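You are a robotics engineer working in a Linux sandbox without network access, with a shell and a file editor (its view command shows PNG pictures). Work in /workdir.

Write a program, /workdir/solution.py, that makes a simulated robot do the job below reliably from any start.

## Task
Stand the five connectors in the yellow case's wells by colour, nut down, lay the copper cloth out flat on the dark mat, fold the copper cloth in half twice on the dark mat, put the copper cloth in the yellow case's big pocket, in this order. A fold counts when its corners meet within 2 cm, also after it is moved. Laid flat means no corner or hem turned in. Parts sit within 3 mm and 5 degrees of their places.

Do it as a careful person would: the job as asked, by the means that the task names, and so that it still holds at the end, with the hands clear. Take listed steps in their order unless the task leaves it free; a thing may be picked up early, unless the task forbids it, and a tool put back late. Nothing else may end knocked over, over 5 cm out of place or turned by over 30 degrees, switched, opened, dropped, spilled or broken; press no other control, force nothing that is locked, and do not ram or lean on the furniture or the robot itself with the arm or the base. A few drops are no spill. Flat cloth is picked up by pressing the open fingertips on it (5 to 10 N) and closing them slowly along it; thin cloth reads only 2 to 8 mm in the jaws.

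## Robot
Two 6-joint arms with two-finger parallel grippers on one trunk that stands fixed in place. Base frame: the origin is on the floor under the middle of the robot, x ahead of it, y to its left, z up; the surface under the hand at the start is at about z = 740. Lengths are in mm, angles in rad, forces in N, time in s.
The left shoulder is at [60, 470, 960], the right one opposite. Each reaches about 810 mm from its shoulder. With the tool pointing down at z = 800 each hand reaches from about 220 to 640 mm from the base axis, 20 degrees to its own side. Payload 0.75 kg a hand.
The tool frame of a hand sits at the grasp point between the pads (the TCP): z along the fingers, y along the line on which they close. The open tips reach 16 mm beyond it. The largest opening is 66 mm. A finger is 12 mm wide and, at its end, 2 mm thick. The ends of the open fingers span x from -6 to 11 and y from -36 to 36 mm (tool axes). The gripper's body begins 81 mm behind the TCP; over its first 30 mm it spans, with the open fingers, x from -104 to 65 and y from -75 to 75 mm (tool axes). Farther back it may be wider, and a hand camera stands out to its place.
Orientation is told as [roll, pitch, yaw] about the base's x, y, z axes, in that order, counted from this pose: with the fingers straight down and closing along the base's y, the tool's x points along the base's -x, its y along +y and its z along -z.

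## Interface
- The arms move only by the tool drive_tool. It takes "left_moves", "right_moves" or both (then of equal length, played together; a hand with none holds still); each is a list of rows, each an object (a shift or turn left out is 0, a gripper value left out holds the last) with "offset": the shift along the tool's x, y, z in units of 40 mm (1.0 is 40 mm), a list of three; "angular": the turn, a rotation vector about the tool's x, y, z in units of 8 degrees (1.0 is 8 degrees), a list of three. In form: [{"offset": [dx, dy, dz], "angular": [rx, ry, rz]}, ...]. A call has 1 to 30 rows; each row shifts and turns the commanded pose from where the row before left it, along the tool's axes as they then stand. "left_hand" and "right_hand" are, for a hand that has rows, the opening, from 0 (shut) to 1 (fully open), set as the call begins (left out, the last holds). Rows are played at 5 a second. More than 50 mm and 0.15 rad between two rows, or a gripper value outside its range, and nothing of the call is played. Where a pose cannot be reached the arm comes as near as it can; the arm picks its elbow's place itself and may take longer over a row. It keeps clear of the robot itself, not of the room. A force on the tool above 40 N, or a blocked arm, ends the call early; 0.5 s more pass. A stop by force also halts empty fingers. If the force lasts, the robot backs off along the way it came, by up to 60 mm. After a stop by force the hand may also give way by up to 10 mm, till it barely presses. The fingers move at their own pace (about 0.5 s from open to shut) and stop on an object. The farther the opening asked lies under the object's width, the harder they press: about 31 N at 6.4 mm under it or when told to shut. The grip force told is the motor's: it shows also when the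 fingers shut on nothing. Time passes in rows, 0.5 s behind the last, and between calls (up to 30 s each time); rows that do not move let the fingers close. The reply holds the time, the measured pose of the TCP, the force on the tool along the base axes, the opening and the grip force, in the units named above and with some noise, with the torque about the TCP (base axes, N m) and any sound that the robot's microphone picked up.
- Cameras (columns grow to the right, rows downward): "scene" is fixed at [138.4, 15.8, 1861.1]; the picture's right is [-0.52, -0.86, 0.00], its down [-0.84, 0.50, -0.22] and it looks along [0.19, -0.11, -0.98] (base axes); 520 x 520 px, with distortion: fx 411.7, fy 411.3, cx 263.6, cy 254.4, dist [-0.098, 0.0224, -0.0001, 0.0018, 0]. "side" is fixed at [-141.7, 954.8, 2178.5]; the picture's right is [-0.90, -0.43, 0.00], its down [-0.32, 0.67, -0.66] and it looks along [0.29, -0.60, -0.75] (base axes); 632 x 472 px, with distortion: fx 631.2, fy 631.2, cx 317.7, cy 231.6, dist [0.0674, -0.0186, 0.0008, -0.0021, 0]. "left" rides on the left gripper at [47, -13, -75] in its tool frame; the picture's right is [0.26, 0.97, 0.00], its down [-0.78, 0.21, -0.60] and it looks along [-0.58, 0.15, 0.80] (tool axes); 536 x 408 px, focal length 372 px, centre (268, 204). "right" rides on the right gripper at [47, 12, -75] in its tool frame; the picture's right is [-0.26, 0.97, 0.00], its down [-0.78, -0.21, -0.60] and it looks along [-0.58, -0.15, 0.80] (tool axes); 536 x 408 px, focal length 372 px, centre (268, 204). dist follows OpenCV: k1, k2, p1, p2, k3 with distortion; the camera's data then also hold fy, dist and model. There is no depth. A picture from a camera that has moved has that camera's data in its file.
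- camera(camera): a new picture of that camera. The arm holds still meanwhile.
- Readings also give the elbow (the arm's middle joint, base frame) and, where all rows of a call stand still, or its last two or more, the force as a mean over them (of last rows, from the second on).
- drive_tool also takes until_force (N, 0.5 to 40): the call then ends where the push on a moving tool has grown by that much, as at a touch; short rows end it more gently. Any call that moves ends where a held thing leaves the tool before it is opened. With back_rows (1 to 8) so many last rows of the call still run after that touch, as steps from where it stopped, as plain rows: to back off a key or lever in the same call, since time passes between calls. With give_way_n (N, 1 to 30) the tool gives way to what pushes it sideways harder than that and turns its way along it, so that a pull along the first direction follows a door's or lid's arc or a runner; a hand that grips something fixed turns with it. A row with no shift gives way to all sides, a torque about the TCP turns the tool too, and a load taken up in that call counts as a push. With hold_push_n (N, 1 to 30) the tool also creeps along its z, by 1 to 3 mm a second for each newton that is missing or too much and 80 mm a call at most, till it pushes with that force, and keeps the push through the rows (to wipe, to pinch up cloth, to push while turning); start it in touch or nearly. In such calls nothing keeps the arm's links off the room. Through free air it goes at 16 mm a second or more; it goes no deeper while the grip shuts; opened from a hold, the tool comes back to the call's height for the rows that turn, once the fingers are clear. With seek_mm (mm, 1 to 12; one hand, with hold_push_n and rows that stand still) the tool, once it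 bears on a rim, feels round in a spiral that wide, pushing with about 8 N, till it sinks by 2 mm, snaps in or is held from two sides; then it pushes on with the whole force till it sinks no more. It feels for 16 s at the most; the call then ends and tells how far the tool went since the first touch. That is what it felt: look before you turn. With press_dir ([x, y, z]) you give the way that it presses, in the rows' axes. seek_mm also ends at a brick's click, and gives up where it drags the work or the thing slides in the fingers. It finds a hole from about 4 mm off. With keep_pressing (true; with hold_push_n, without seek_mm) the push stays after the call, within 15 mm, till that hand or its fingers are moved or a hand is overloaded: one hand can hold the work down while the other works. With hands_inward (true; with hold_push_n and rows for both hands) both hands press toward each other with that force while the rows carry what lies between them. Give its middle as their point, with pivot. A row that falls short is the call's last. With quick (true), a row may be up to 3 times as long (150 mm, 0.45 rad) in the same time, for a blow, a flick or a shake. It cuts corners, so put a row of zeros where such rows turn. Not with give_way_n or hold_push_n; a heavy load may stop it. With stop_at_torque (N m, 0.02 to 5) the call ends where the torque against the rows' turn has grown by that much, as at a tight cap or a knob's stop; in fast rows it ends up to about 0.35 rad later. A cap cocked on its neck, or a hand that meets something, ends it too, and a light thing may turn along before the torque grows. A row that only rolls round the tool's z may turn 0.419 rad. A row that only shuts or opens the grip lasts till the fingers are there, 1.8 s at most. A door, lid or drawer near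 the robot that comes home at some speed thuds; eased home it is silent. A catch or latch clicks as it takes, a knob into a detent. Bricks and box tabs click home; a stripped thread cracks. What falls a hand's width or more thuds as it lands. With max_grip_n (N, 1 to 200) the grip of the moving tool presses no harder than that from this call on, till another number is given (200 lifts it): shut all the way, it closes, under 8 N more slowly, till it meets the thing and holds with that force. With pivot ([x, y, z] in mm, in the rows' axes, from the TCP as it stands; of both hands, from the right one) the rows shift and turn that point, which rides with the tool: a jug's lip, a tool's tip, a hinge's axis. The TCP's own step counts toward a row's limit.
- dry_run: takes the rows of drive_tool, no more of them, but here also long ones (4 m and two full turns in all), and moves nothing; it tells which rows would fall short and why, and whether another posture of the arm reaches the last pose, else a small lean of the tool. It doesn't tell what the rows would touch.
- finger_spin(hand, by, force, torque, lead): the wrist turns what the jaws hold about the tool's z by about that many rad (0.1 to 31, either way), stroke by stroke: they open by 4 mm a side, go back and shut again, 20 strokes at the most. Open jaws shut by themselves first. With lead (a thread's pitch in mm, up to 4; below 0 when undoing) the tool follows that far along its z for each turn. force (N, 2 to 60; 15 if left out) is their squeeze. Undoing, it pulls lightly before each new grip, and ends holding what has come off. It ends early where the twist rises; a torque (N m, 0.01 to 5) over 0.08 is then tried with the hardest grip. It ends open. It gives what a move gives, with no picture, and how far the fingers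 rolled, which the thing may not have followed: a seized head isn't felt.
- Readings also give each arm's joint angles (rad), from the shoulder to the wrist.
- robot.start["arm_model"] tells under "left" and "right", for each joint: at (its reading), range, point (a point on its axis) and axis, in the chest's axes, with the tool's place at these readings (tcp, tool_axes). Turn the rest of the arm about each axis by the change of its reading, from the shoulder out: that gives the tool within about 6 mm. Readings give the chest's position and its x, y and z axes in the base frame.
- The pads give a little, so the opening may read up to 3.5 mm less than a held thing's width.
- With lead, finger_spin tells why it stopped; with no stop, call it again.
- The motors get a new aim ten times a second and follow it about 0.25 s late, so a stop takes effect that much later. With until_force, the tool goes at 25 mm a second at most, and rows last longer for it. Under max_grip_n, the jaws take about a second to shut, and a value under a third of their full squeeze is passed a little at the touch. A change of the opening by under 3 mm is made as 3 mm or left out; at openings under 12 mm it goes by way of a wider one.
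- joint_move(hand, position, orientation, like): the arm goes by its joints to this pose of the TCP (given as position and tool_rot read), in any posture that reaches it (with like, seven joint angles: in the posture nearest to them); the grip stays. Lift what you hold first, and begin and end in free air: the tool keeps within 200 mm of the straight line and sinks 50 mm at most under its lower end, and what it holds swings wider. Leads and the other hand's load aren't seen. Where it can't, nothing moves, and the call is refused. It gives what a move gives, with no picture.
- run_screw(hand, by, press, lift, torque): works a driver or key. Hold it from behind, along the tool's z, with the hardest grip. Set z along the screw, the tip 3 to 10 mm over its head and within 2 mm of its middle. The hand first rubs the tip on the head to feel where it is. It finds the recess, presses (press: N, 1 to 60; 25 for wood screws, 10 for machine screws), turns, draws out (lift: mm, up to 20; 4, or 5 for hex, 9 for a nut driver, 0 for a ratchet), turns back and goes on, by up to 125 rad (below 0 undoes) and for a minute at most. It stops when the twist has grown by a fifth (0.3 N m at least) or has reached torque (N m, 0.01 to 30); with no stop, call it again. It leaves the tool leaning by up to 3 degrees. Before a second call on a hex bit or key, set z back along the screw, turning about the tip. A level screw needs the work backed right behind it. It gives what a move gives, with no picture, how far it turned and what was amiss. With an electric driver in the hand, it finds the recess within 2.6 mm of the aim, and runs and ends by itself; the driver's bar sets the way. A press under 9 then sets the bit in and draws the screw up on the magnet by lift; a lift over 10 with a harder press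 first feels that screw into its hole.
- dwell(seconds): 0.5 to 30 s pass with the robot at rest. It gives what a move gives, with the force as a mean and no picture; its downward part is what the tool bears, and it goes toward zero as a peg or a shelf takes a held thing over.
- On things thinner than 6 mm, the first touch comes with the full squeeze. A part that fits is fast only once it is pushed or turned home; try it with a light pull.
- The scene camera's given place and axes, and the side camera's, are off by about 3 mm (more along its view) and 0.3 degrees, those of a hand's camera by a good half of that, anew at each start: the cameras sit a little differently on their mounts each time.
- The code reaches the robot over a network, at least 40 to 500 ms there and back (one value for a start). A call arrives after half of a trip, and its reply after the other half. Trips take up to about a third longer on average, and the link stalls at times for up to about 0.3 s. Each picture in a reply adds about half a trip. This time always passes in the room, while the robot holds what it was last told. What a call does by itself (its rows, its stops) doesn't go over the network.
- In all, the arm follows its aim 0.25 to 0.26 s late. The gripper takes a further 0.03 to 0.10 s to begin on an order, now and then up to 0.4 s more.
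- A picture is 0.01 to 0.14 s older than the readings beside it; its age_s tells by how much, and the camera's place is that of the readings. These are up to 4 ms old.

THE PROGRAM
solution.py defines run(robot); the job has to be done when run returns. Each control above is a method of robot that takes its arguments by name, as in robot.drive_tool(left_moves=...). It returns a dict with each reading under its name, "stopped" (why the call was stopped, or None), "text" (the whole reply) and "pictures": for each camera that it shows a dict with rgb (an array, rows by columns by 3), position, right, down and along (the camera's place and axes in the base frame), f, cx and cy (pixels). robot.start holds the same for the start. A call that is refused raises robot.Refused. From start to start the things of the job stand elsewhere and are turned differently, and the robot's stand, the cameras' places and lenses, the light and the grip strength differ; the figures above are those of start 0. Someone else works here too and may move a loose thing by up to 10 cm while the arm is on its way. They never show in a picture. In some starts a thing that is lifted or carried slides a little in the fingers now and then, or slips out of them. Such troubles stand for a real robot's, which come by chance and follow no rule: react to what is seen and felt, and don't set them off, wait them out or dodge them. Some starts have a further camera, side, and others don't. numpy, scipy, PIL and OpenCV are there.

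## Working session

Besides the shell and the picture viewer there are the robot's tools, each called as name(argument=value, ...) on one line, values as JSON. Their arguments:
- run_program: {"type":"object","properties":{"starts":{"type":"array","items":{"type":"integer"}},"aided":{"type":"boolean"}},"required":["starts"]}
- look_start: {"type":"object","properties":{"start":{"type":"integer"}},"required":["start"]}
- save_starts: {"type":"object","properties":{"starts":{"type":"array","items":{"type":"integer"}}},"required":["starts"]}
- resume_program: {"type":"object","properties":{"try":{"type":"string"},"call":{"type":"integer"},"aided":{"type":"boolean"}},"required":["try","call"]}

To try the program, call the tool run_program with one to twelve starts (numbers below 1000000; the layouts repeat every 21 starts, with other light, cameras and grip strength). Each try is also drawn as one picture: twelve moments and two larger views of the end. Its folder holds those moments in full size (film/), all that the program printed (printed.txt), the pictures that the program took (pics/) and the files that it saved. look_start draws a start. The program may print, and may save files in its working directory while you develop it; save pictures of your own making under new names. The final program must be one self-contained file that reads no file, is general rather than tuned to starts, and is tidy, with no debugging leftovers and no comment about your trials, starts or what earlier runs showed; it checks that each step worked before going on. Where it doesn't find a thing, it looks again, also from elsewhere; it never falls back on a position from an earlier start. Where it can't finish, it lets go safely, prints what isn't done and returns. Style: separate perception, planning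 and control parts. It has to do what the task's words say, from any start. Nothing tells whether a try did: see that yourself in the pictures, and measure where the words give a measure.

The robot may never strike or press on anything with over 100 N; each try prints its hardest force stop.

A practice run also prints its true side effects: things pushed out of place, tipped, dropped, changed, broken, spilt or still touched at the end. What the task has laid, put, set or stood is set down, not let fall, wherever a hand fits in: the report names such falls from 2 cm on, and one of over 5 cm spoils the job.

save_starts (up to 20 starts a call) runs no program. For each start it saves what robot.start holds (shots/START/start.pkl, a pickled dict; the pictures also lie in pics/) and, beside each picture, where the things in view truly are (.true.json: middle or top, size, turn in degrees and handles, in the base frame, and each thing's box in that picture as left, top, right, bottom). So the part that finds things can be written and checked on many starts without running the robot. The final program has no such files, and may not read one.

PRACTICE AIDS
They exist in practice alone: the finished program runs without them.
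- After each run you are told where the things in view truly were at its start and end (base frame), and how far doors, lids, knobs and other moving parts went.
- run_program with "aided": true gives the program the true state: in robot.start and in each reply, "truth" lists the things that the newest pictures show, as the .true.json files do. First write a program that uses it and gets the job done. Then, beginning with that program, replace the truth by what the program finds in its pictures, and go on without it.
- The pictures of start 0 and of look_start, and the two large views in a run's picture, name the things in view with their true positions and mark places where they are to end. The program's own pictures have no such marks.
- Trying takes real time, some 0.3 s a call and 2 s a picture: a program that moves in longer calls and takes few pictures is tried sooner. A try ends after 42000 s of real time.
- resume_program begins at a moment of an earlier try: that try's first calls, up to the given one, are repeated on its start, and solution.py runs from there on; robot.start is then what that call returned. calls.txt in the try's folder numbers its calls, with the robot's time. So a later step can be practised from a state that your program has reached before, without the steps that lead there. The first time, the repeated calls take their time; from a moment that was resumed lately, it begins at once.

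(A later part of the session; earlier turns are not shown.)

```bash
cd /workdir; cat src/90_packing.py; cat src/40_planning.py
```

```text
# ======================================================================================
# The order of the steps
# ======================================================================================

class Packing:
    """Looks at the cloth and takes the step that its state calls for, till it lies folded in the pocket."""

    MOST_STEPS = 400
    # After this many seconds, on the robot's clock or on the computer's, the cloth is packed as it has come out.
    PATIENCE = np.array([10000.0, 32000.0])
    # How much too long the sides may be: after the first fold, just after the second, and once it is squared up.
    STRIP_SLACK, ROUGH_SLACK, PACKET_SLACK = 13.0, 22.0, 9.5
    # How far apart the corners may look after the first fold, and after the second: at first and in the end.
    STRIP_SPREAD, PACKET_SPREADS = 15.0, (13.0, 16.5)
    # Between these spreads the top corner is worth drawing over the others.
    DRAWN_FROM, DRAWN_UP_TO = 12.0, 38.0

    def __init__(self, job):
        self.job, self.spreading, self.folding = job, Spreading(job), Folding(job)
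        self.history, self.faults = [], set()

    def last(self, *steps):
        return bool(self.history) and self.history[-1] in steps

    def repeats(self, step):
        """How many times running that step has just been taken."""
        return len(list(itertools.takewhile(lambda taken: taken == step, reversed(self.history))))

    def time_used(self):
        return np.max((self.job.clock(), time.monotonic() - self.job.began) / self.PATIENCE)

    def late(self):
        return self.time_used() > 1

    def accepts(self, good, fault):
        """Whether to go on from a result: if it is good, or if it is too late for another."""
        self.faults.discard(fault)
        if not good and self.late():
            self.faults.add(fault)
        return good or self.late()

    def meets(self, spread):
        """Whether the packet's corners look close enough; with a margin while there is time for another try."""
        return spread < np.interp(self.time_used(), (0.4, 0.9), self.PACKET_SPREADS)

    def in_pocket(self, shape):
        return self.last(self.folding.stow) and beyond_pocket(shape, self.job.case) < 6

    def packed(self, shape):
        return self.in_pocket(shape) and self.accepts(self.meets(self.folding.look_at_stack(shape)),
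                                                      "the corners of the second fold do not meet")

    def step_for_packet(self, shape):
        folding, half = self.folding, CLOTH_SIDE / 2
        if self.last(folding.quarter):
            return folding.square_up if measures(shape, half, half, self.ROUGH_SLACK) or self.late() else None
        if self.last(folding.stow):
            return None if self.in_pocket(shape) else folding.stow
        spread = folding.look_at_stack(shape)
        if self.last(folding.square_up) and self.DRAWN_FROM < spread < self.DRAWN_UP_TO:
            if norm(top_shift(folding.stack)) > 5:
                return folding.draw_top
        good = self.meets(spread) and measures(shape, half, half, self.PACKET_SLACK)
        return folding.stow if self.accepts(good, "the corners of the second fold do not meet") else None

    def step_for_strip(self, shape):
        good = self.folding.look_at_strip(shape) < self.STRIP_SPREAD
        return self.folding.quarter if self.accepts(good, "the corners of the first fold do not meet") else None

    def step_for_square(self, shape):
        spreading = self.spreading
        corners = spreading.look_at_corners(shape)
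        if turned_in(corners, NEAT_CORNERS) and not self.last(spreading.smooth):
            return spreading.smooth
        bent = turned_in(corners, FLAT_CORNERS)
        if self.accepts(not bent, "a corner of the cloth was turned in"):
            return self.folding.halve
        face_up = spreading.turn_over in self.history[-2:] and all(dent.outward[0] < 0 for dent in bent)
        return spreading.lay_by_near_edge if face_up else spreading.turn_over

    def step_onward(self, shape):
        """The step that goes on from cloth of that shape; None if it has to be spread anew."""
        folding, half = self.folding, CLOTH_SIDE / 2
        if self.last(folding.quarter, folding.square_up, folding.draw_top, folding.stow):
            if measures(shape, half, half, 40):
                return self.step_for_packet(shape)
        if self.last(folding.halve, folding.quarter) and measures(shape, half, CLOTH_SIDE, self.STRIP_SLACK):
            return self.step_for_strip(shape)
        if is_square(shape) and lies_ready(shape, self.job.mat):
            return self.step_for_square(shape)
        return None

    def step_anew(self, shape):
        """The step that spreads cloth of that shape anew."""
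        spreading, folding = self.spreading, self.folding
        if shape.share > 0.68:
            return spreading.lay_again if self.repeats(spreading.lay_again) < 5 else spreading.fetch
        folded = self.last(folding.halve, folding.quarter, folding.square_up, folding.draw_top, folding.stow)
        stuck = folded or self.repeats(spreading.open_out) > 1 or not best_tip(self.job.rig.arms["left"], shape)
        return spreading.fetch if stuck else spreading.open_out

    def run(self):
        """Gives what is amiss with the cloth in the end."""
        for _ in range(self.MOST_STEPS):
            shape = self.spreading.shape()
            try:
                if self.packed(shape):
                    return sorted(self.faults)
                step = self.step_onward(shape)
                if step is None or self.repeats(step) > 2:
                    if self.late():
                        break
                    step = self.step_anew(shape)
                self.job.report(f"{step.__name__}: the cloth covers {shape.share:.0%} of its size")
                self.history.append(step)
                step(shape)
            except Setback as trouble:
                self.job.report(trouble)
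                self.spreading.let_go()
        return ["the cloth does not lie folded twice in the pocket"]


def do_job(job):
    """Gives what is not done."""
    job.survey()
    undone = [f"the {name} connector is not in its well" for name in Seating(job).run()]
    job.find_landmarks()
    return undone + Packing(job).run()


def run(robot):
    job = Job(robot)
    try:
        undone = do_job(job)
    except Setback as trouble:
        undone = [f"the job was broken off: {trouble}"]
        job.rig.still(HANDS, 2, gaps=dict.fromkeys(HANDS, FULL_GAP))
    job.park(*HANDS)
    job.report("not done: " + "; ".join(undone) if undone else "done")


# ======================================================================================
# Planning
# ======================================================================================

def finger_room(p, gap, posts):
    """The least distance from the fingers, which widen upward, to posts [x, y, top, radius]."""
    x, y, z = moved(np.linalg.inv(frame_of(p)), posts[:, :3]).T
    rise = np.maximum(TIP - z, 0)
    beside = np.maximum(np.abs(x) - 10 - 0.3 * rise, 0)
    behind = np.maximum(np.abs(y) - gap / 2 - 3 - 0.22 * rise, np.maximum(gap / 2 - np.abs(y), -5))
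    room = np.where(beside > 0, np.hypot(beside, np.maximum(behind, 0)), behind) - posts[:, 3]
    return np.min(room[z < TIP + 3], initial=100.0)


def roomiest(arm, poses, gap, posts, dislike):
    """Of the poses that the arm has, also higher up, the one that leaves the fingers most room; or None."""
    for p in sorted(poses, key=lambda p: dislike(p) - min(finger_room(p, gap, posts), 16)):
        if arm.takes(p) and arm.joints_for(raised(p, 90)) is not None:
            return p
    return None


def standing_grip(arm, connector, foot, gap, posts):
    """The pose that takes a standing connector from above. Near the robot's plate it leans inward, far off outward."""
    bearing, z = arm.bearing(foot), foot[2] + connector.grip_height
    poses = []
    for yaw in bearing + np.arange(-100, 101, 5) * DEG:
        lean = min(0.0, 1.2 * most_lean_ahead(at_height(foot, z - TIP), yaw) - 0.02) / max(np.cos(yaw), 0.1)
        poses += [pose(foot, z, yaw, (lean + more) * way(yaw)) for more in (0.0, 0.2, 0.4) if lean > -0.62]
    return roomiest(arm, poses, gap, posts, lambda p: 2 * abs(p[3] - bearing) + 20 * norm(p[4:]))


def lying_grip(arm, connector, where, gap, posts, leans, shifts=(0,)):
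    """The pose that takes a lying connector across its body, with one of the leans and shifts toward its nut."""
    middle, nutward = connector.middle(where), unit(-where[:2, 2])
    bearing, across = arm.bearing(middle), left_of(nutward)
    poses = []
    for way_round, lean, shift, roll, aside in itertools.product((1, -1), leans, shifts, (0, -0.2, 0.2, -0.4, 0.4),
                                                                 range(-6, 7, 2)):
        if way_round * lean > -0.5:
            yaw, spot = bearing + wrap(heading(way_round * nutward) - bearing), middle - shift * where[:3, 2]
            z = spot[2] - connector.radius + 2.5 + FINGER_HALF * abs(np.sin(lean)) + gap / 2 * abs(np.sin(roll))
            poses.append(by_tips(pose(spot[:2] + aside * across, z, yaw, lean * nutward + roll * across)))

    def dislike(p):
        tips = moved(frame_of(p), TIP * UP)
        off = 0.3 * abs(moved(np.linalg.inv(frame_of(p)), middle)[1]) + 0.4 * abs((tips - middle)[:2] @ nutward)
        return abs(p[3] - bearing) + off + 20 * abs(p[4:] @ across) + 3 * abs(p[4:] @ nutward)

    return roomiest(arm, poses, gap, posts, dislike)


def holding_poses(arm, held, where, height=0.0):
    """Poses that bring a held thing into that frame, turned any way about the vertical through it at that height."""
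    pivot = frame(np.eye(3), moved(where, height * UP))
    return [pose_of(pivot @ twist(np.r_[yaw * UP, 0, 0, 0]) @ np.linalg.inv(pivot) @ where @ np.linalg.inv(held),
                    arm.bearing(pivot[:2, 3])) for yaw in np.arange(0, 360, 5) * DEG]


def resting_pose(arm, connector, held, where, posts):
    """The pose that sets a held connector down in that frame, turned so that a lying one is across the arm's line."""
    bearing = arm.bearing(connector.middle(where))
    poses = [p for p in holding_poses(arm, held, where, connector.side_height) if abs(p[3] - bearing) < 2.3]

    def dislike(p):
        nutward = -(frame_of(p) @ held)[:2, 2]
        return 0.2 * abs(p[3] - bearing) - min(arm.slack(p), 70) / 20 - 2 * nutward @ way(bearing - 1.2)

    return roomiest(arm, poses, 0.0, posts, dislike)


def near_edge(mat):
    """The x of the bench's near edge, which runs just outside the mat."""
    return mat[0] - MAT_HALF - EDGE_BEFORE_MAT


def off_the_edge(p, own, gap, posts, mat):
    """The pose moved away from the bench's edge, as far as the fingers and their load (own posts) have room."""
    def rooms(run):
        apart = norm(posts[:, None, :2] - own[:, :2] - (run, 0)) - posts[:, 3:] - own[:, 3]
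        return np.r_[apart.min(1), finger_room(p + (run, 0, 0, 0, 0, 0), gap, posts)]

    run, least = 0.0, np.minimum(rooms(0.0) - 1, 12)
    while own[:, 0].min() + run < near_edge(mat) + 110 and (rooms(run + 3) > least).all():
        run += 3
    return p + (run, 0, 0, 0, 0, 0)


def low_path(start, end, posts, radius):
    """A way for a connector's foot, round the posts if that lets it stay lower. Gives its turning point and height."""
    def height(via):
        points = np.vstack([np.linspace(start, via, 30), np.linspace(via, end, 30)])
        near = norm(posts[:, None, :2] - points).min(1) < posts[:, 3] + radius + 17
        return max(CASE_RIM_Z, posts[near, 2].max(initial=0.0)) + 18

    vias = [(start + end) / 2] + [end + (-50, dy) for dy in (0, -30, 30)] + [end + (55, dy) for dy in (0, -60, 60)]
    via = min(vias, key=lambda via: height(via) + 0.03 * (norm(via - start) + norm(end - via)))
    return via, height(via)


def pinch_pose(arm, tip, z, depth, tilt=0.0, liked_lean=0.0):
    """Fingers that close on the tip's outward line, depth mm inside it, the outer one lower by tilt.

    Both fingertips have to bear, so the hand may only lean across that line, on which it then
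    sets their lower edges. Where that is not enough to reach, the line is turned.
    """
    xy = tip.xy - depth * tip.outward
    bearing = arm.bearing(xy)
    swing = wrap(heading(tip.outward) + np.pi / 2 - bearing, np.pi)
    for share in np.arange(1, -0.01, -0.05):
        yaw = bearing + share * swing
        closing = left_of(way(yaw)) * np.sign(left_of(way(yaw)) @ tip.outward)
        for lean in sorted(np.arange(-0.36, 0.76, 0.03), key=lambda lean: abs(lean - liked_lean)):
            edge = FINGER_HALF * np.clip(lean / 0.1, -1, 1)
            p = by_tips(pose(xy + edge * way(yaw), z + edge * np.sin(lean), yaw, lean * way(yaw) - tilt * closing))
            if arm.takes(p) and arm.joints_for(raised(p, 55)) is not None:
                return p
    return None


def ridge_pose(arm, spot, z, liked_lean):
    """Fingers that close across the spot's outward line, and so raise a ridge along it."""
    return pinch_pose(arm, Tip(spot.xy, left_of(spot.outward)), z, 0.0, liked_lean=liked_lean)


def pinch_cost(arm, tip):
    """How awkward the tip is for this arm, in rad of leaning and turning."""
    p = pinch_pose(arm, tip, MAT_Z, 11)
    if p is None:
        return np.inf
    return norm(p[4:]) + 2 * abs(way(p[3]) @ tip.outward)


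def share_out(arms, tips):
    """Gives two tips to the hands. Returns how awkward that is, and which hand takes which."""
    spots = dict(zip(HANDS, sorted(tips, key=lambda tip: -tip.xy[1])))
    across = unit(spots["left"].xy - spots["right"].xy)[1]
    return sum(pinch_cost(arms[hand], spots[hand]) for hand in HANDS) + 1 - across, spots


def turns_over(spots, shape):
    """Whether cloth that is lifted by these tips and drawn toward the robot lands on its other face."""
    return left_of(spots["left"].xy - spots["right"].xy) @ (shape.middle - spots["right"].xy) > 0


def best_edge(arms, pairs, shape):
    """Of pairs of neighbouring corners, the one to lay the cloth by. Turning it over undoes curls."""
    def cost(pair):
        awkward, spots = share_out(arms, pair)
        return 10 * awkward + pair[0].flaw + pair[1].flaw - 10 * turns_over(spots, shape)

    return share_out(arms, min(pairs, key=cost))[1]


def best_tip(arm, shape):
    """The tip of a heap that looks most like a free corner; None if the arm reaches none."""
    costs = {tip: tip.flaw + 8 * pinch_cost(arm, tip) + 0.1 * tip.xy.sum() for tip in shape.tips()[:6]}
    return min((tip for tip in costs if np.isfinite(costs[tip])), key=costs.get, default=None)


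MOST_DENT = 13.0
# How blunt the corners may look, from the near right on: to need no smoothing, and to pass after it.
NEAT_CORNERS, FLAT_CORNERS = (9, 5, 5, 9), (9, 7, 7, 9)


def turned_in(corners, limits):
    """Where those corners are bent that are blunter than their limits."""
    return [Tip(tip.inside(tip.flaw + 4).xy, tip.outward, flaw=tip.flaw + 4)
            for tip, limit in zip(corners, limits) if tip.flaw > limit]


def cloth_place(mat):
    """Where the middle of the flat cloth should be: on the mat, and in good reach of both hands."""
    return np.array([np.clip(432, mat[0] - 32, mat[0] + 25), mat[1] + 19])


def strip_place(mat):
    """Where the middle of the first fold should be: on the mat, and with room for both hands side by side."""
    return np.array([469.0, np.clip(-20, mat[1] - 34, mat[1] + 34)])


def hangs_over(shape, mat):
    return shape.points[:, 0].min() < near_edge(mat)


def is_square(shape):
    """Whether all of the cloth lies open, but for its corners."""
    corners = shape.frame()
    hems_whole = all(norm(corners - dent.xy).min() < 45 for dent in shape.dents(MOST_DENT))
    return shape.share > 0.94 and side_lengths(corners).min() > CLOTH_SIDE - 16 and hems_whole


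def lies_ready(shape, mat):
    """Whether the open cloth lies on the mat, straight and in reach."""
    corners = shape.frame()
    askew = heading(corners[1] + corners[2] - corners[0] - corners[3])
    return (np.abs(unplaced(mat, corners)).max() < MAT_HALF + 2 and abs(askew) < 10 * DEG
            and norm(shape.middle - cloth_place(mat)) < 35 and corners[:, 0].min() > 240)


def measures(shape, length, width, slack):
    """Whether the cloth fills a rectangle with these sides along x and y. Layers that miss each other lengthen them."""
    corners = shape.frame()
    filled = shape.share * CLOTH_SIDE ** 2 / cv2.contourArea(corners.astype(np.float32))
    excess = side_lengths(corners) - SEEN_WIDER - [length, width] * 2
    return filled > 0.88 and excess.min() > -32 and excess.max() < slack


def top_shift(stack):
    """How far to draw the packet's top corner: toward the robot, and away from the fold, which gives less."""
    return np.array([np.clip(stack.offset[0] + 2, -30, 0), np.clip(0.7 * (stack.offset[1] - 3), 0, 12)])


def pocket_entry(case):
    """The middle of the pocket's wall on the mat's side, pointing into the pocket."""
    inward = way(case[2] - np.pi / 2)
    return Tip(placed(case, POCKET_MIDDLE) - CASE_HALF[1] * inward, inward)


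def packet_place(case):
    """Where the near end of the second fold should lie: in reach, and nearly in line with the pocket."""
    entry, y = pocket_entry(case).xy, -90.0
    return np.array([np.clip(entry[0] - CLOTH_SIDE / 4 - 0.35 * (y - entry[1]), 325, 390), y])


def beyond_pocket(shape, case):
    """How far the cloth reaches beyond the pocket's floor."""
    return (np.abs(unplaced(case, shape.points) - POCKET_MIDDLE) - POCKET_HALF).max()
```

```bash
cd /workdir; sed -n 318,385p src/80_cloth.py; cat src/35_cloth.py
```

```text
            self.put_down("left")
        self.take({"right": tip})
        corner = self.lay_triangle()
        neighbours = [tip for tip in self.shape().tips()
                      if -55 < norm(tip.xy - corner.xy) - CLOTH_SIDE < 35 and tip.xy[0] < corner.xy[0] - 120]
        if not neighbours:
            raise Setback("no second corner shows")
        self.take({"left": neighbours[0]})
        self.lay_by_edge(SAME_FACE)

    def draw_out(self, start, x):
        """Hangs the cloth from the left hand and draws it out to the left: a corner ends up as its tail."""
        hold, leftward = self.held["left"], way(np.pi / 2)
        yaw_as_it_lay, hold.face = hold.yaw + hold.turn(leftward), OTHER_FACE
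        if abs(yaw_as_it_lay) < abs(hold.yaw + hold.turn(leftward)):
            hold.face = SAME_FACE

        def station(xy, height, share=1.0):
            return self.station({"left": xy}, height, {"left": share * hold.turn(leftward)})

        self.carry([self.lift_off(["left"]), station(start, 250, 0.4), station((x + 20, 180), 475, 0.8),
                    station((x, -75), 470)], pace=30, rest=4)
        self.carry([station((x, y), height) for y, height in ((-55, 390), (95, 250), (300, 60), (385, 30))], pace=24)

    def lay_triangle(self):
        """Lifts the roll by both ends and lays it so that its loose corners point to the robot.

        The right hand keeps its corner. Gives where that lies.
        """
        half = norm(self.tips("left") - self.tips("right")) / 2 - 2
        middle = np.array([545, self.job.mat[1] / 2 + 50])
        ends = {hand: Tip(middle, (0, SIDE[hand])).inside(-half - self.held[hand].depth) for hand in HANDS}

        def over(shift, height, tilt=0.0):
            return self.over(ends, height, tilt, shift)

        self.carry([self.lift_off(HANDS), over((-205, 80), 170), over((-250, 0), 290)], pace=24, rest=4)
        self.carry([over((-235, 0), 215), over((-45, 0), 50, 0.3), over((0, 0), 26, 0.5)], pace=20)
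        self.release(self.over({"left": ends["left"]}, self.LAY_HEIGHT, self.LAY_TILT))
        return ends["right"]

    def lay_again(self, shape):
        corners = shape.corners()
        self.lay_by(best_edge(self.arms, zip(corners, corners[1:] + corners[:1]), shape), shape)

    def lay_by_near_edge(self, shape):
        self.lay_by(share_out(self.arms, sorted(shape.corners(), key=lambda tip: tip.xy[0])[:2])[1], shape)

    def turn_over(self, shape):
        """Lays the cloth by its far corners, which brings up what was turned under."""
        self.lay_by(share_out(self.arms, sorted(shape.corners(), key=lambda tip: tip.xy[0])[2:])[1], shape)

    def lay_by(self, corners, shape):
        self.lay_by_edge(OTHER_FACE if turns_over(self.take(corners), shape) else SAME_FACE)

    def lay_by_edge(self, face):
        """Hangs the cloth from two neighbouring corners and lays it toward the robot, its far hem dragging."""
        for hold in self.held.values():
            hold.face = face
        middle = cloth_place(self.job.mat) + (self.DRAWN_ALONG, 0)
        diagonals = {hand: np.array([-1, SIDE[hand]]) for hand in HANDS}
        targets = {hand: Tip(middle + diagonal * CLOTH_SIDE / 2, diagonal) for hand, diagonal in diagonals.items()}

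        def over(run, height, tilt=0.0):
            """Tips that are turned over are bent down, and upright fingers bend them back."""
            return self.over(targets, height, tilt if face == SAME_FACE else 0.2 * tilt, (run, 0))

        start, first = self.lift_off(HANDS), over(200, 300)


# ======================================================================================
# Perception: the cloth
# ======================================================================================

TABLE = Plan((150, -660), (740, 640), 1.5)
SEEN_WIDER = 5.0


class Tip:
    """A pointed place on the cloth's outline.

    flaw is how far it is from a square corner, rise how high it stands over the table.
    """

    def __init__(self, xy, outward, flaw=0.0, rise=0.0):
        self.xy, self.outward, self.flaw, self.rise = np.asarray(xy, float), unit(outward), flaw, rise

    def shifted(self, by):
        return Tip(self.xy + by, self.outward, self.flaw, self.rise)

    def inside(self, depth):
        return self.shifted(-depth * self.outward)

    def flat(self):
        """The tip as it would lie if it were not raised."""
        return Tip(self.xy + min(self.rise ** 2 / 40, self.rise) * self.outward, self.outward, self.flaw)


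def copper_map(view, grid, z):
    """Where on a grid of points at that height the picture shows copper cloth."""
    pixels = view.project(at_height(grid, z))
    chroma = view.sample(view.chroma, pixels)
    redness = chroma[..., 0] - 0.45 * chroma[..., 1]
    seen = view.shows(pixels, none_of(DARK, RED, YELLOW))
    slate = ndimage.maximum_filter(view.labels == SLATE, 7)
    mask = seen & (redness > np.where(view.pick(slate, pixels, False), 0.14, 0.17))
    return cv2.morphologyEx(mask.astype(np.uint8), cv2.MORPH_OPEN, np.ones((3, 3)))


class Shape:
    """The cloth's outline from above, as points STEP mm apart, anticlockwise."""

    STEP = 2.0

    def __init__(self, contour):
        if cv2.contourArea(contour.astype(np.float32), True) < 0:
            contour = contour[::-1]
        contour = ndimage.gaussian_filter1d(contour, 1.2, axis=0, mode="wrap")
        closed = np.vstack([contour, contour[:1]])
        run = np.r_[0, np.cumsum(norm(np.diff(closed, axis=0)))]
        stations = np.arange(0, run[-1], self.STEP)
        self.points = np.stack([np.interp(stations, run, closed[:, k]) for k in (0, 1)], 1)
        moments = cv2.moments(self.points.astype(np.float32))
        self.share = moments["m00"] / CLOTH_SIDE ** 2
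        self.middle = np.array([moments["m10"], moments["m01"]]) / moments["m00"]

    @staticmethod
    def seen_in(view):
        """The largest patch of cloth on the table, or None."""
        contours, _ = cv2.findContours(copper_map(view, TABLE.xy, MAT_Z + 2), cv2.RETR_EXTERNAL, cv2.CHAIN_APPROX_NONE)
        largest = max(contours, key=cv2.contourArea, default=None)
        if largest is None or cv2.contourArea(largest) * TABLE.cell ** 2 < 0.05 * CLOTH_SIDE ** 2:
            return None
        return Shape(TABLE.to_xy(largest[:, 0]))

    def stretch(self, index, first, last):
        """The points from first to last mm along the outline from a point."""
        steps = np.arange(round(first / self.STEP), round(last / self.STEP) + 1)
        return self.points[(index + steps) % len(self.points)]

    def tip_at(self, index, leg=40):
        legs = [self.stretch(index, -leg, -8)[::-1], self.stretch(index, 8, leg)]
        ways = [unit(part[-4:].mean(0) - part[:4].mean(0)) for part in legs]
        bends = [np.abs((part - part.mean(0)) @ left_of(along)).max() for part, along in zip(legs, ways)]
        angle = wrap(heading(ways[0]) - heading(ways[1]) - np.pi) + np.pi
        normals = left_of(np.array(ways))
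        point = self.points[index]
        offsets = [(part.mean(0) - point) @ normal for part, normal in zip(legs, normals)]
        blunt = norm(np.linalg.lstsq(normals, offsets, rcond=0.1)[0])
        flaw = sum(bends) + max(0.0, blunt - 3) + 20 * abs(angle - np.pi / 2)
        outward = unit(point - self.stretch(index, -24, 24).mean(0))
        return Tip(point + 2.5 * outward, outward, flaw)

    def tips(self):
        """All pointed places, the most like a corner first."""
        before, after = (np.roll(self.points, k, 0) for k in (8, -8))
        bulge = ((self.points - before) * -left_of(unit(after - before))).sum(1)
        peaks = (bulge == ndimage.maximum_filter1d(bulge, 15, mode="wrap")) & (bulge > 4)
        return sorted((self.tip_at(index) for index in np.flatnonzero(peaks)), key=lambda tip: tip.flaw)

    def farthest(self, direction):
        return self.tip_at(int((self.points @ direction).argmax()))

    def core(self):
        """A place deep inside it, toward the near left."""
        places = Plan(self.points.min(0), self.points.max(0), 10.0).xy.reshape(-1, 2)
        return min(places, key=lambda xy: max(self.beyond(xy), -65) + 0.03 * (xy[0] - xy[1]))

    def box(self):
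        """The corners of the tightest rectangle round it, anticlockwise."""
        corners = cv2.boxPoints(cv2.minAreaRect(self.points.astype(np.float32))).astype(float)
        return corners[np.argsort(heading((corners - corners.mean(0)).T))]

    def corners(self):
        """The tips toward the rectangle's corners."""
        box = self.box()
        return [self.farthest(unit(box[k] - box[k - 1]) + unit(box[k] - box[k - 3])) for k in range(4)]

    def frame(self):
        """Where the outer lines of its four sides meet, anticlockwise from the near right."""
        box = self.box()
        normals, offsets = [], []
        for a, b in zip(np.roll(box, 1, 0), box):
            along = unit(b - a)
            run, depth = (self.points - a) @ along, (self.points - a) @ left_of(along)
            near = (depth < 45) & (np.abs(run / norm(b - a) - 0.5) < 0.38)
            run, depth, line = run[near], depth[near], np.zeros(2)
            for slack in (20, 10, 5, 3, 3) * int(near.sum() > 10):
                miss = depth - np.polyval(line, run)
                line = np.polyfit(run, depth, 1, w=1 / np.hypot(1, np.maximum(miss, -0.3 * miss) * 2 / slack))
            normals.append(left_of(along) - line[0] * along)
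            offsets.append(normals[-1] @ a + line[1])
        return np.array([np.linalg.solve([normals[k], normals[k - 3]], [offsets[k], offsets[k - 3]]) for k in range(4)])

    def beyond(self, xy):
        """How far a point lies outside the outline (below 0: inside)."""
        return -cv2.pointPolygonTest(self.points.astype(np.float32), (float(xy[0]), float(xy[1])), True)

    def dents(self, least):
        """Places where the outline falls short of its frame by more than that, the deepest first."""
        corners = self.frame()
        border = np.vstack([np.linspace(a, b, 40, endpoint=False) for a, b in zip(corners, np.roll(corners, -1, 0))])
        depths = np.array([self.beyond(xy) for xy in border])
        dents = []
        for k in np.argsort(-depths):
            if depths[k] > least and all(norm(border[k] - dent.xy) > 65 for dent in dents):
                inner = self.points[norm(self.points - border[k]) < depths[k] + 2].mean(0)
                dents.append(Tip(inner, border[k] - inner, flaw=depths[k]))
        return dents


def side_middles(corners):
    """The middles of a frame's sides with their ways outward: right, far, left, near."""
    middles = (corners + np.roll(corners, -1, 0)) / 2
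    return [Tip(middles[k], middles[k] - middles[k - 2]) for k in range(4)]


def frame_tips(corners):
    """A frame's corners with their ways outward: near right, far right, far left, near left."""
    return [Tip(corners[k], unit(corners[k] - corners[k - 1]) + unit(corners[k] - corners[k - 3])) for k in range(4)]


def side_lengths(corners):
    return norm(np.roll(corners, -1, 0) - corners)


def tip_near(view, tip, z, slack):
    """The tip as a hand's camera shows it from close by; None if it isn't within slack."""
    plan = Plan(tip.xy - 25 - slack, tip.xy + 25 + slack, 0.75)
    offsets = plan.xy[copper_map(view, plan.xy, z + tip.rise) > 0] - tip.xy
    along, across = offsets @ tip.outward, offsets @ left_of(tip.outward)
    near = (np.abs(across) < max(16, 0.7 * slack)) & (along > -10 - slack)
    if near.sum() < 40:
        return None
    reach = along[near] - 0.15 * np.abs(across[near])
    offset = offsets[near][reach > reach.max() - 0.8].mean(0)
    return tip.shifted(offset) if norm(offset) < slack else None


def tip_in_space(inner, outer, tip, z, slack):
    """The tip with its rise, from a view from over the cloth and one from over the tip."""
    first, second = (tip_near(view, Tip(tip.xy, tip.outward, tip.flaw), z, slack) for view in (inner, outer))
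    if first is None or second is None:
        return second
    slopes = [(seen.xy - view.eye[:2]) / (view.eye[2] - z) for seen, view in ((first, inner), (second, outer))]
    rise = np.clip((first.xy - second.xy) @ tip.outward / ((slopes[0] - slopes[1]) @ tip.outward), 0, 30)
    return Tip(second.xy - rise * slopes[1], tip.outward, tip.flaw, rise)


def hem_near(view, spot, z, slack=25):
    """The spot moved onto the hem as a hand's camera shows it; None if no hem is within slack."""
    runs, across = np.arange(-slack, slack, 0.5), np.arange(-22, 22.1, 2)
    grid = spot.xy + runs[None, :, None] * spot.outward + across[:, None, None] * left_of(spot.outward)
    ends = [runs[line > 0].max() for line in copper_map(view, grid, z) if line.any()]
    if len(ends) < 8 or np.median(ends) > slack - 2:
        return None
    return spot.shifted(np.median(ends) * spot.outward)


def lies_at(view, hem, z):
    """Whether cloth lies on the mat just inside that place of a hem."""
    runs, across = np.arange(4, 14, 0.5), np.arange(-12, 12.1, 1)
    grid = hem.xy - runs[None, :, None] * hem.outward + across[:, None, None] * left_of(hem.outward)
    return copper_map(view, grid, z).mean() > 0.5


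def bluntness(view, corner, z):
    """By how much a corner of the flat cloth is cut off, as a hand's camera shows it."""
    plan = Plan(corner.xy - 60, corner.xy + 60, 0.75)
    points = plan.xy[copper_map(view, plan.xy, z) > 0]
    if not len(points):
        return 60.0
    slant = 0.6
    right, ahead, left = ((points @ turned(corner.outward, angle)).max() for angle in (-slant, 0.0, slant))
    return ((right + left) / 2 / np.cos(slant) - ahead) / np.tan(slant)


def innermost_line(shade):
    """The thin dark line that crosses all rows of a grey picture nearest to its plain first columns.

    Gives its column in each row.
    """
    slopes = np.arange(-2, 3)
    curvatures = [ndimage.gaussian_filter(shade, 1.6, order=order) for order in ((2, 0), (1, 1), (0, 2))]
    gains = []
    for slope in slopes:
        a, b = unit((-slope, 1))
        ridge = a * a * curvatures[0] + 2 * a * b * curvatures[1] + b * b * curvatures[2]
        ridge = sum(np.roll(ridge, (k, k * slope), (0, 1)) for k in range(-int(7 * b), int(7 * b) + 1))
        grain = 1.48 * np.median(np.abs(ridge[:, :60])) + 1e-6
        strength = np.clip(ridge / grain - 1.7, -1, 1.2) * np.exp((200 - np.arange(shade.shape[1])) / 80)
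        gains.append(strength - 0.25 * (abs(slope) != 1))
    total, steps = np.zeros(shade.shape[1]), []
    for gain in np.swapaxes(gains, 0, 1):
        options = gain + [ndimage.shift(total, slope, order=0, cval=-1e9) for slope in slopes]
        total = options.max(0)
        steps.append(slopes[options.argmax(0)])
    columns = [int(total.argmax())]
    for step in steps[:0:-1]:
        columns.append(columns[-1] - step[columns[-1]])
    return columns[::-1]


class Stack:
    """The free corners of the folded cloth from close by: the top layer's, and those that show under it.

    spread is how far apart they lie, offset the way from the top one to the others.
    """

    def __init__(self, view, corner, z):
        across, along = np.arange(-50, 50.1, 0.5), np.arange(-115, 20, 0.5)
        grid = corner.xy + across[:, None, None] * left_of(corner.outward) + along[None, :, None] * corner.outward
        shade = view.sample(view.logs.mean(-1), view.project(at_height(grid, z + 6)))
        edge = grid[np.arange(len(grid)), innermost_line(shade)]
        reach = ndimage.gaussian_filter1d(edge @ corner.outward, 2)
        self.top = edge[reach > reach.max() - 0.7].mean(0)

        chroma = view.sample(cv2.GaussianBlur(view.chroma, (0, 0), 1), view.project(at_height(grid, z + 2)))
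        alike = norm(chroma - np.median(chroma[:, :60], (0, 1))) < 0.4
        patches = ndimage.label(ndimage.binary_opening(alike, np.ones((3, 3))))[0]
        cloth = grid[patches == np.bincount(patches[:, :60].ravel()).argmax()]
        lower = np.array([cloth[(cloth @ turned(corner.outward, angle)).argmax()] for angle in (-0.45, 0.45)])
        self.offset = lower.mean(0) - self.top
        self.spread = max(*norm(lower - self.top), norm(lower[0] - lower[1]))
```

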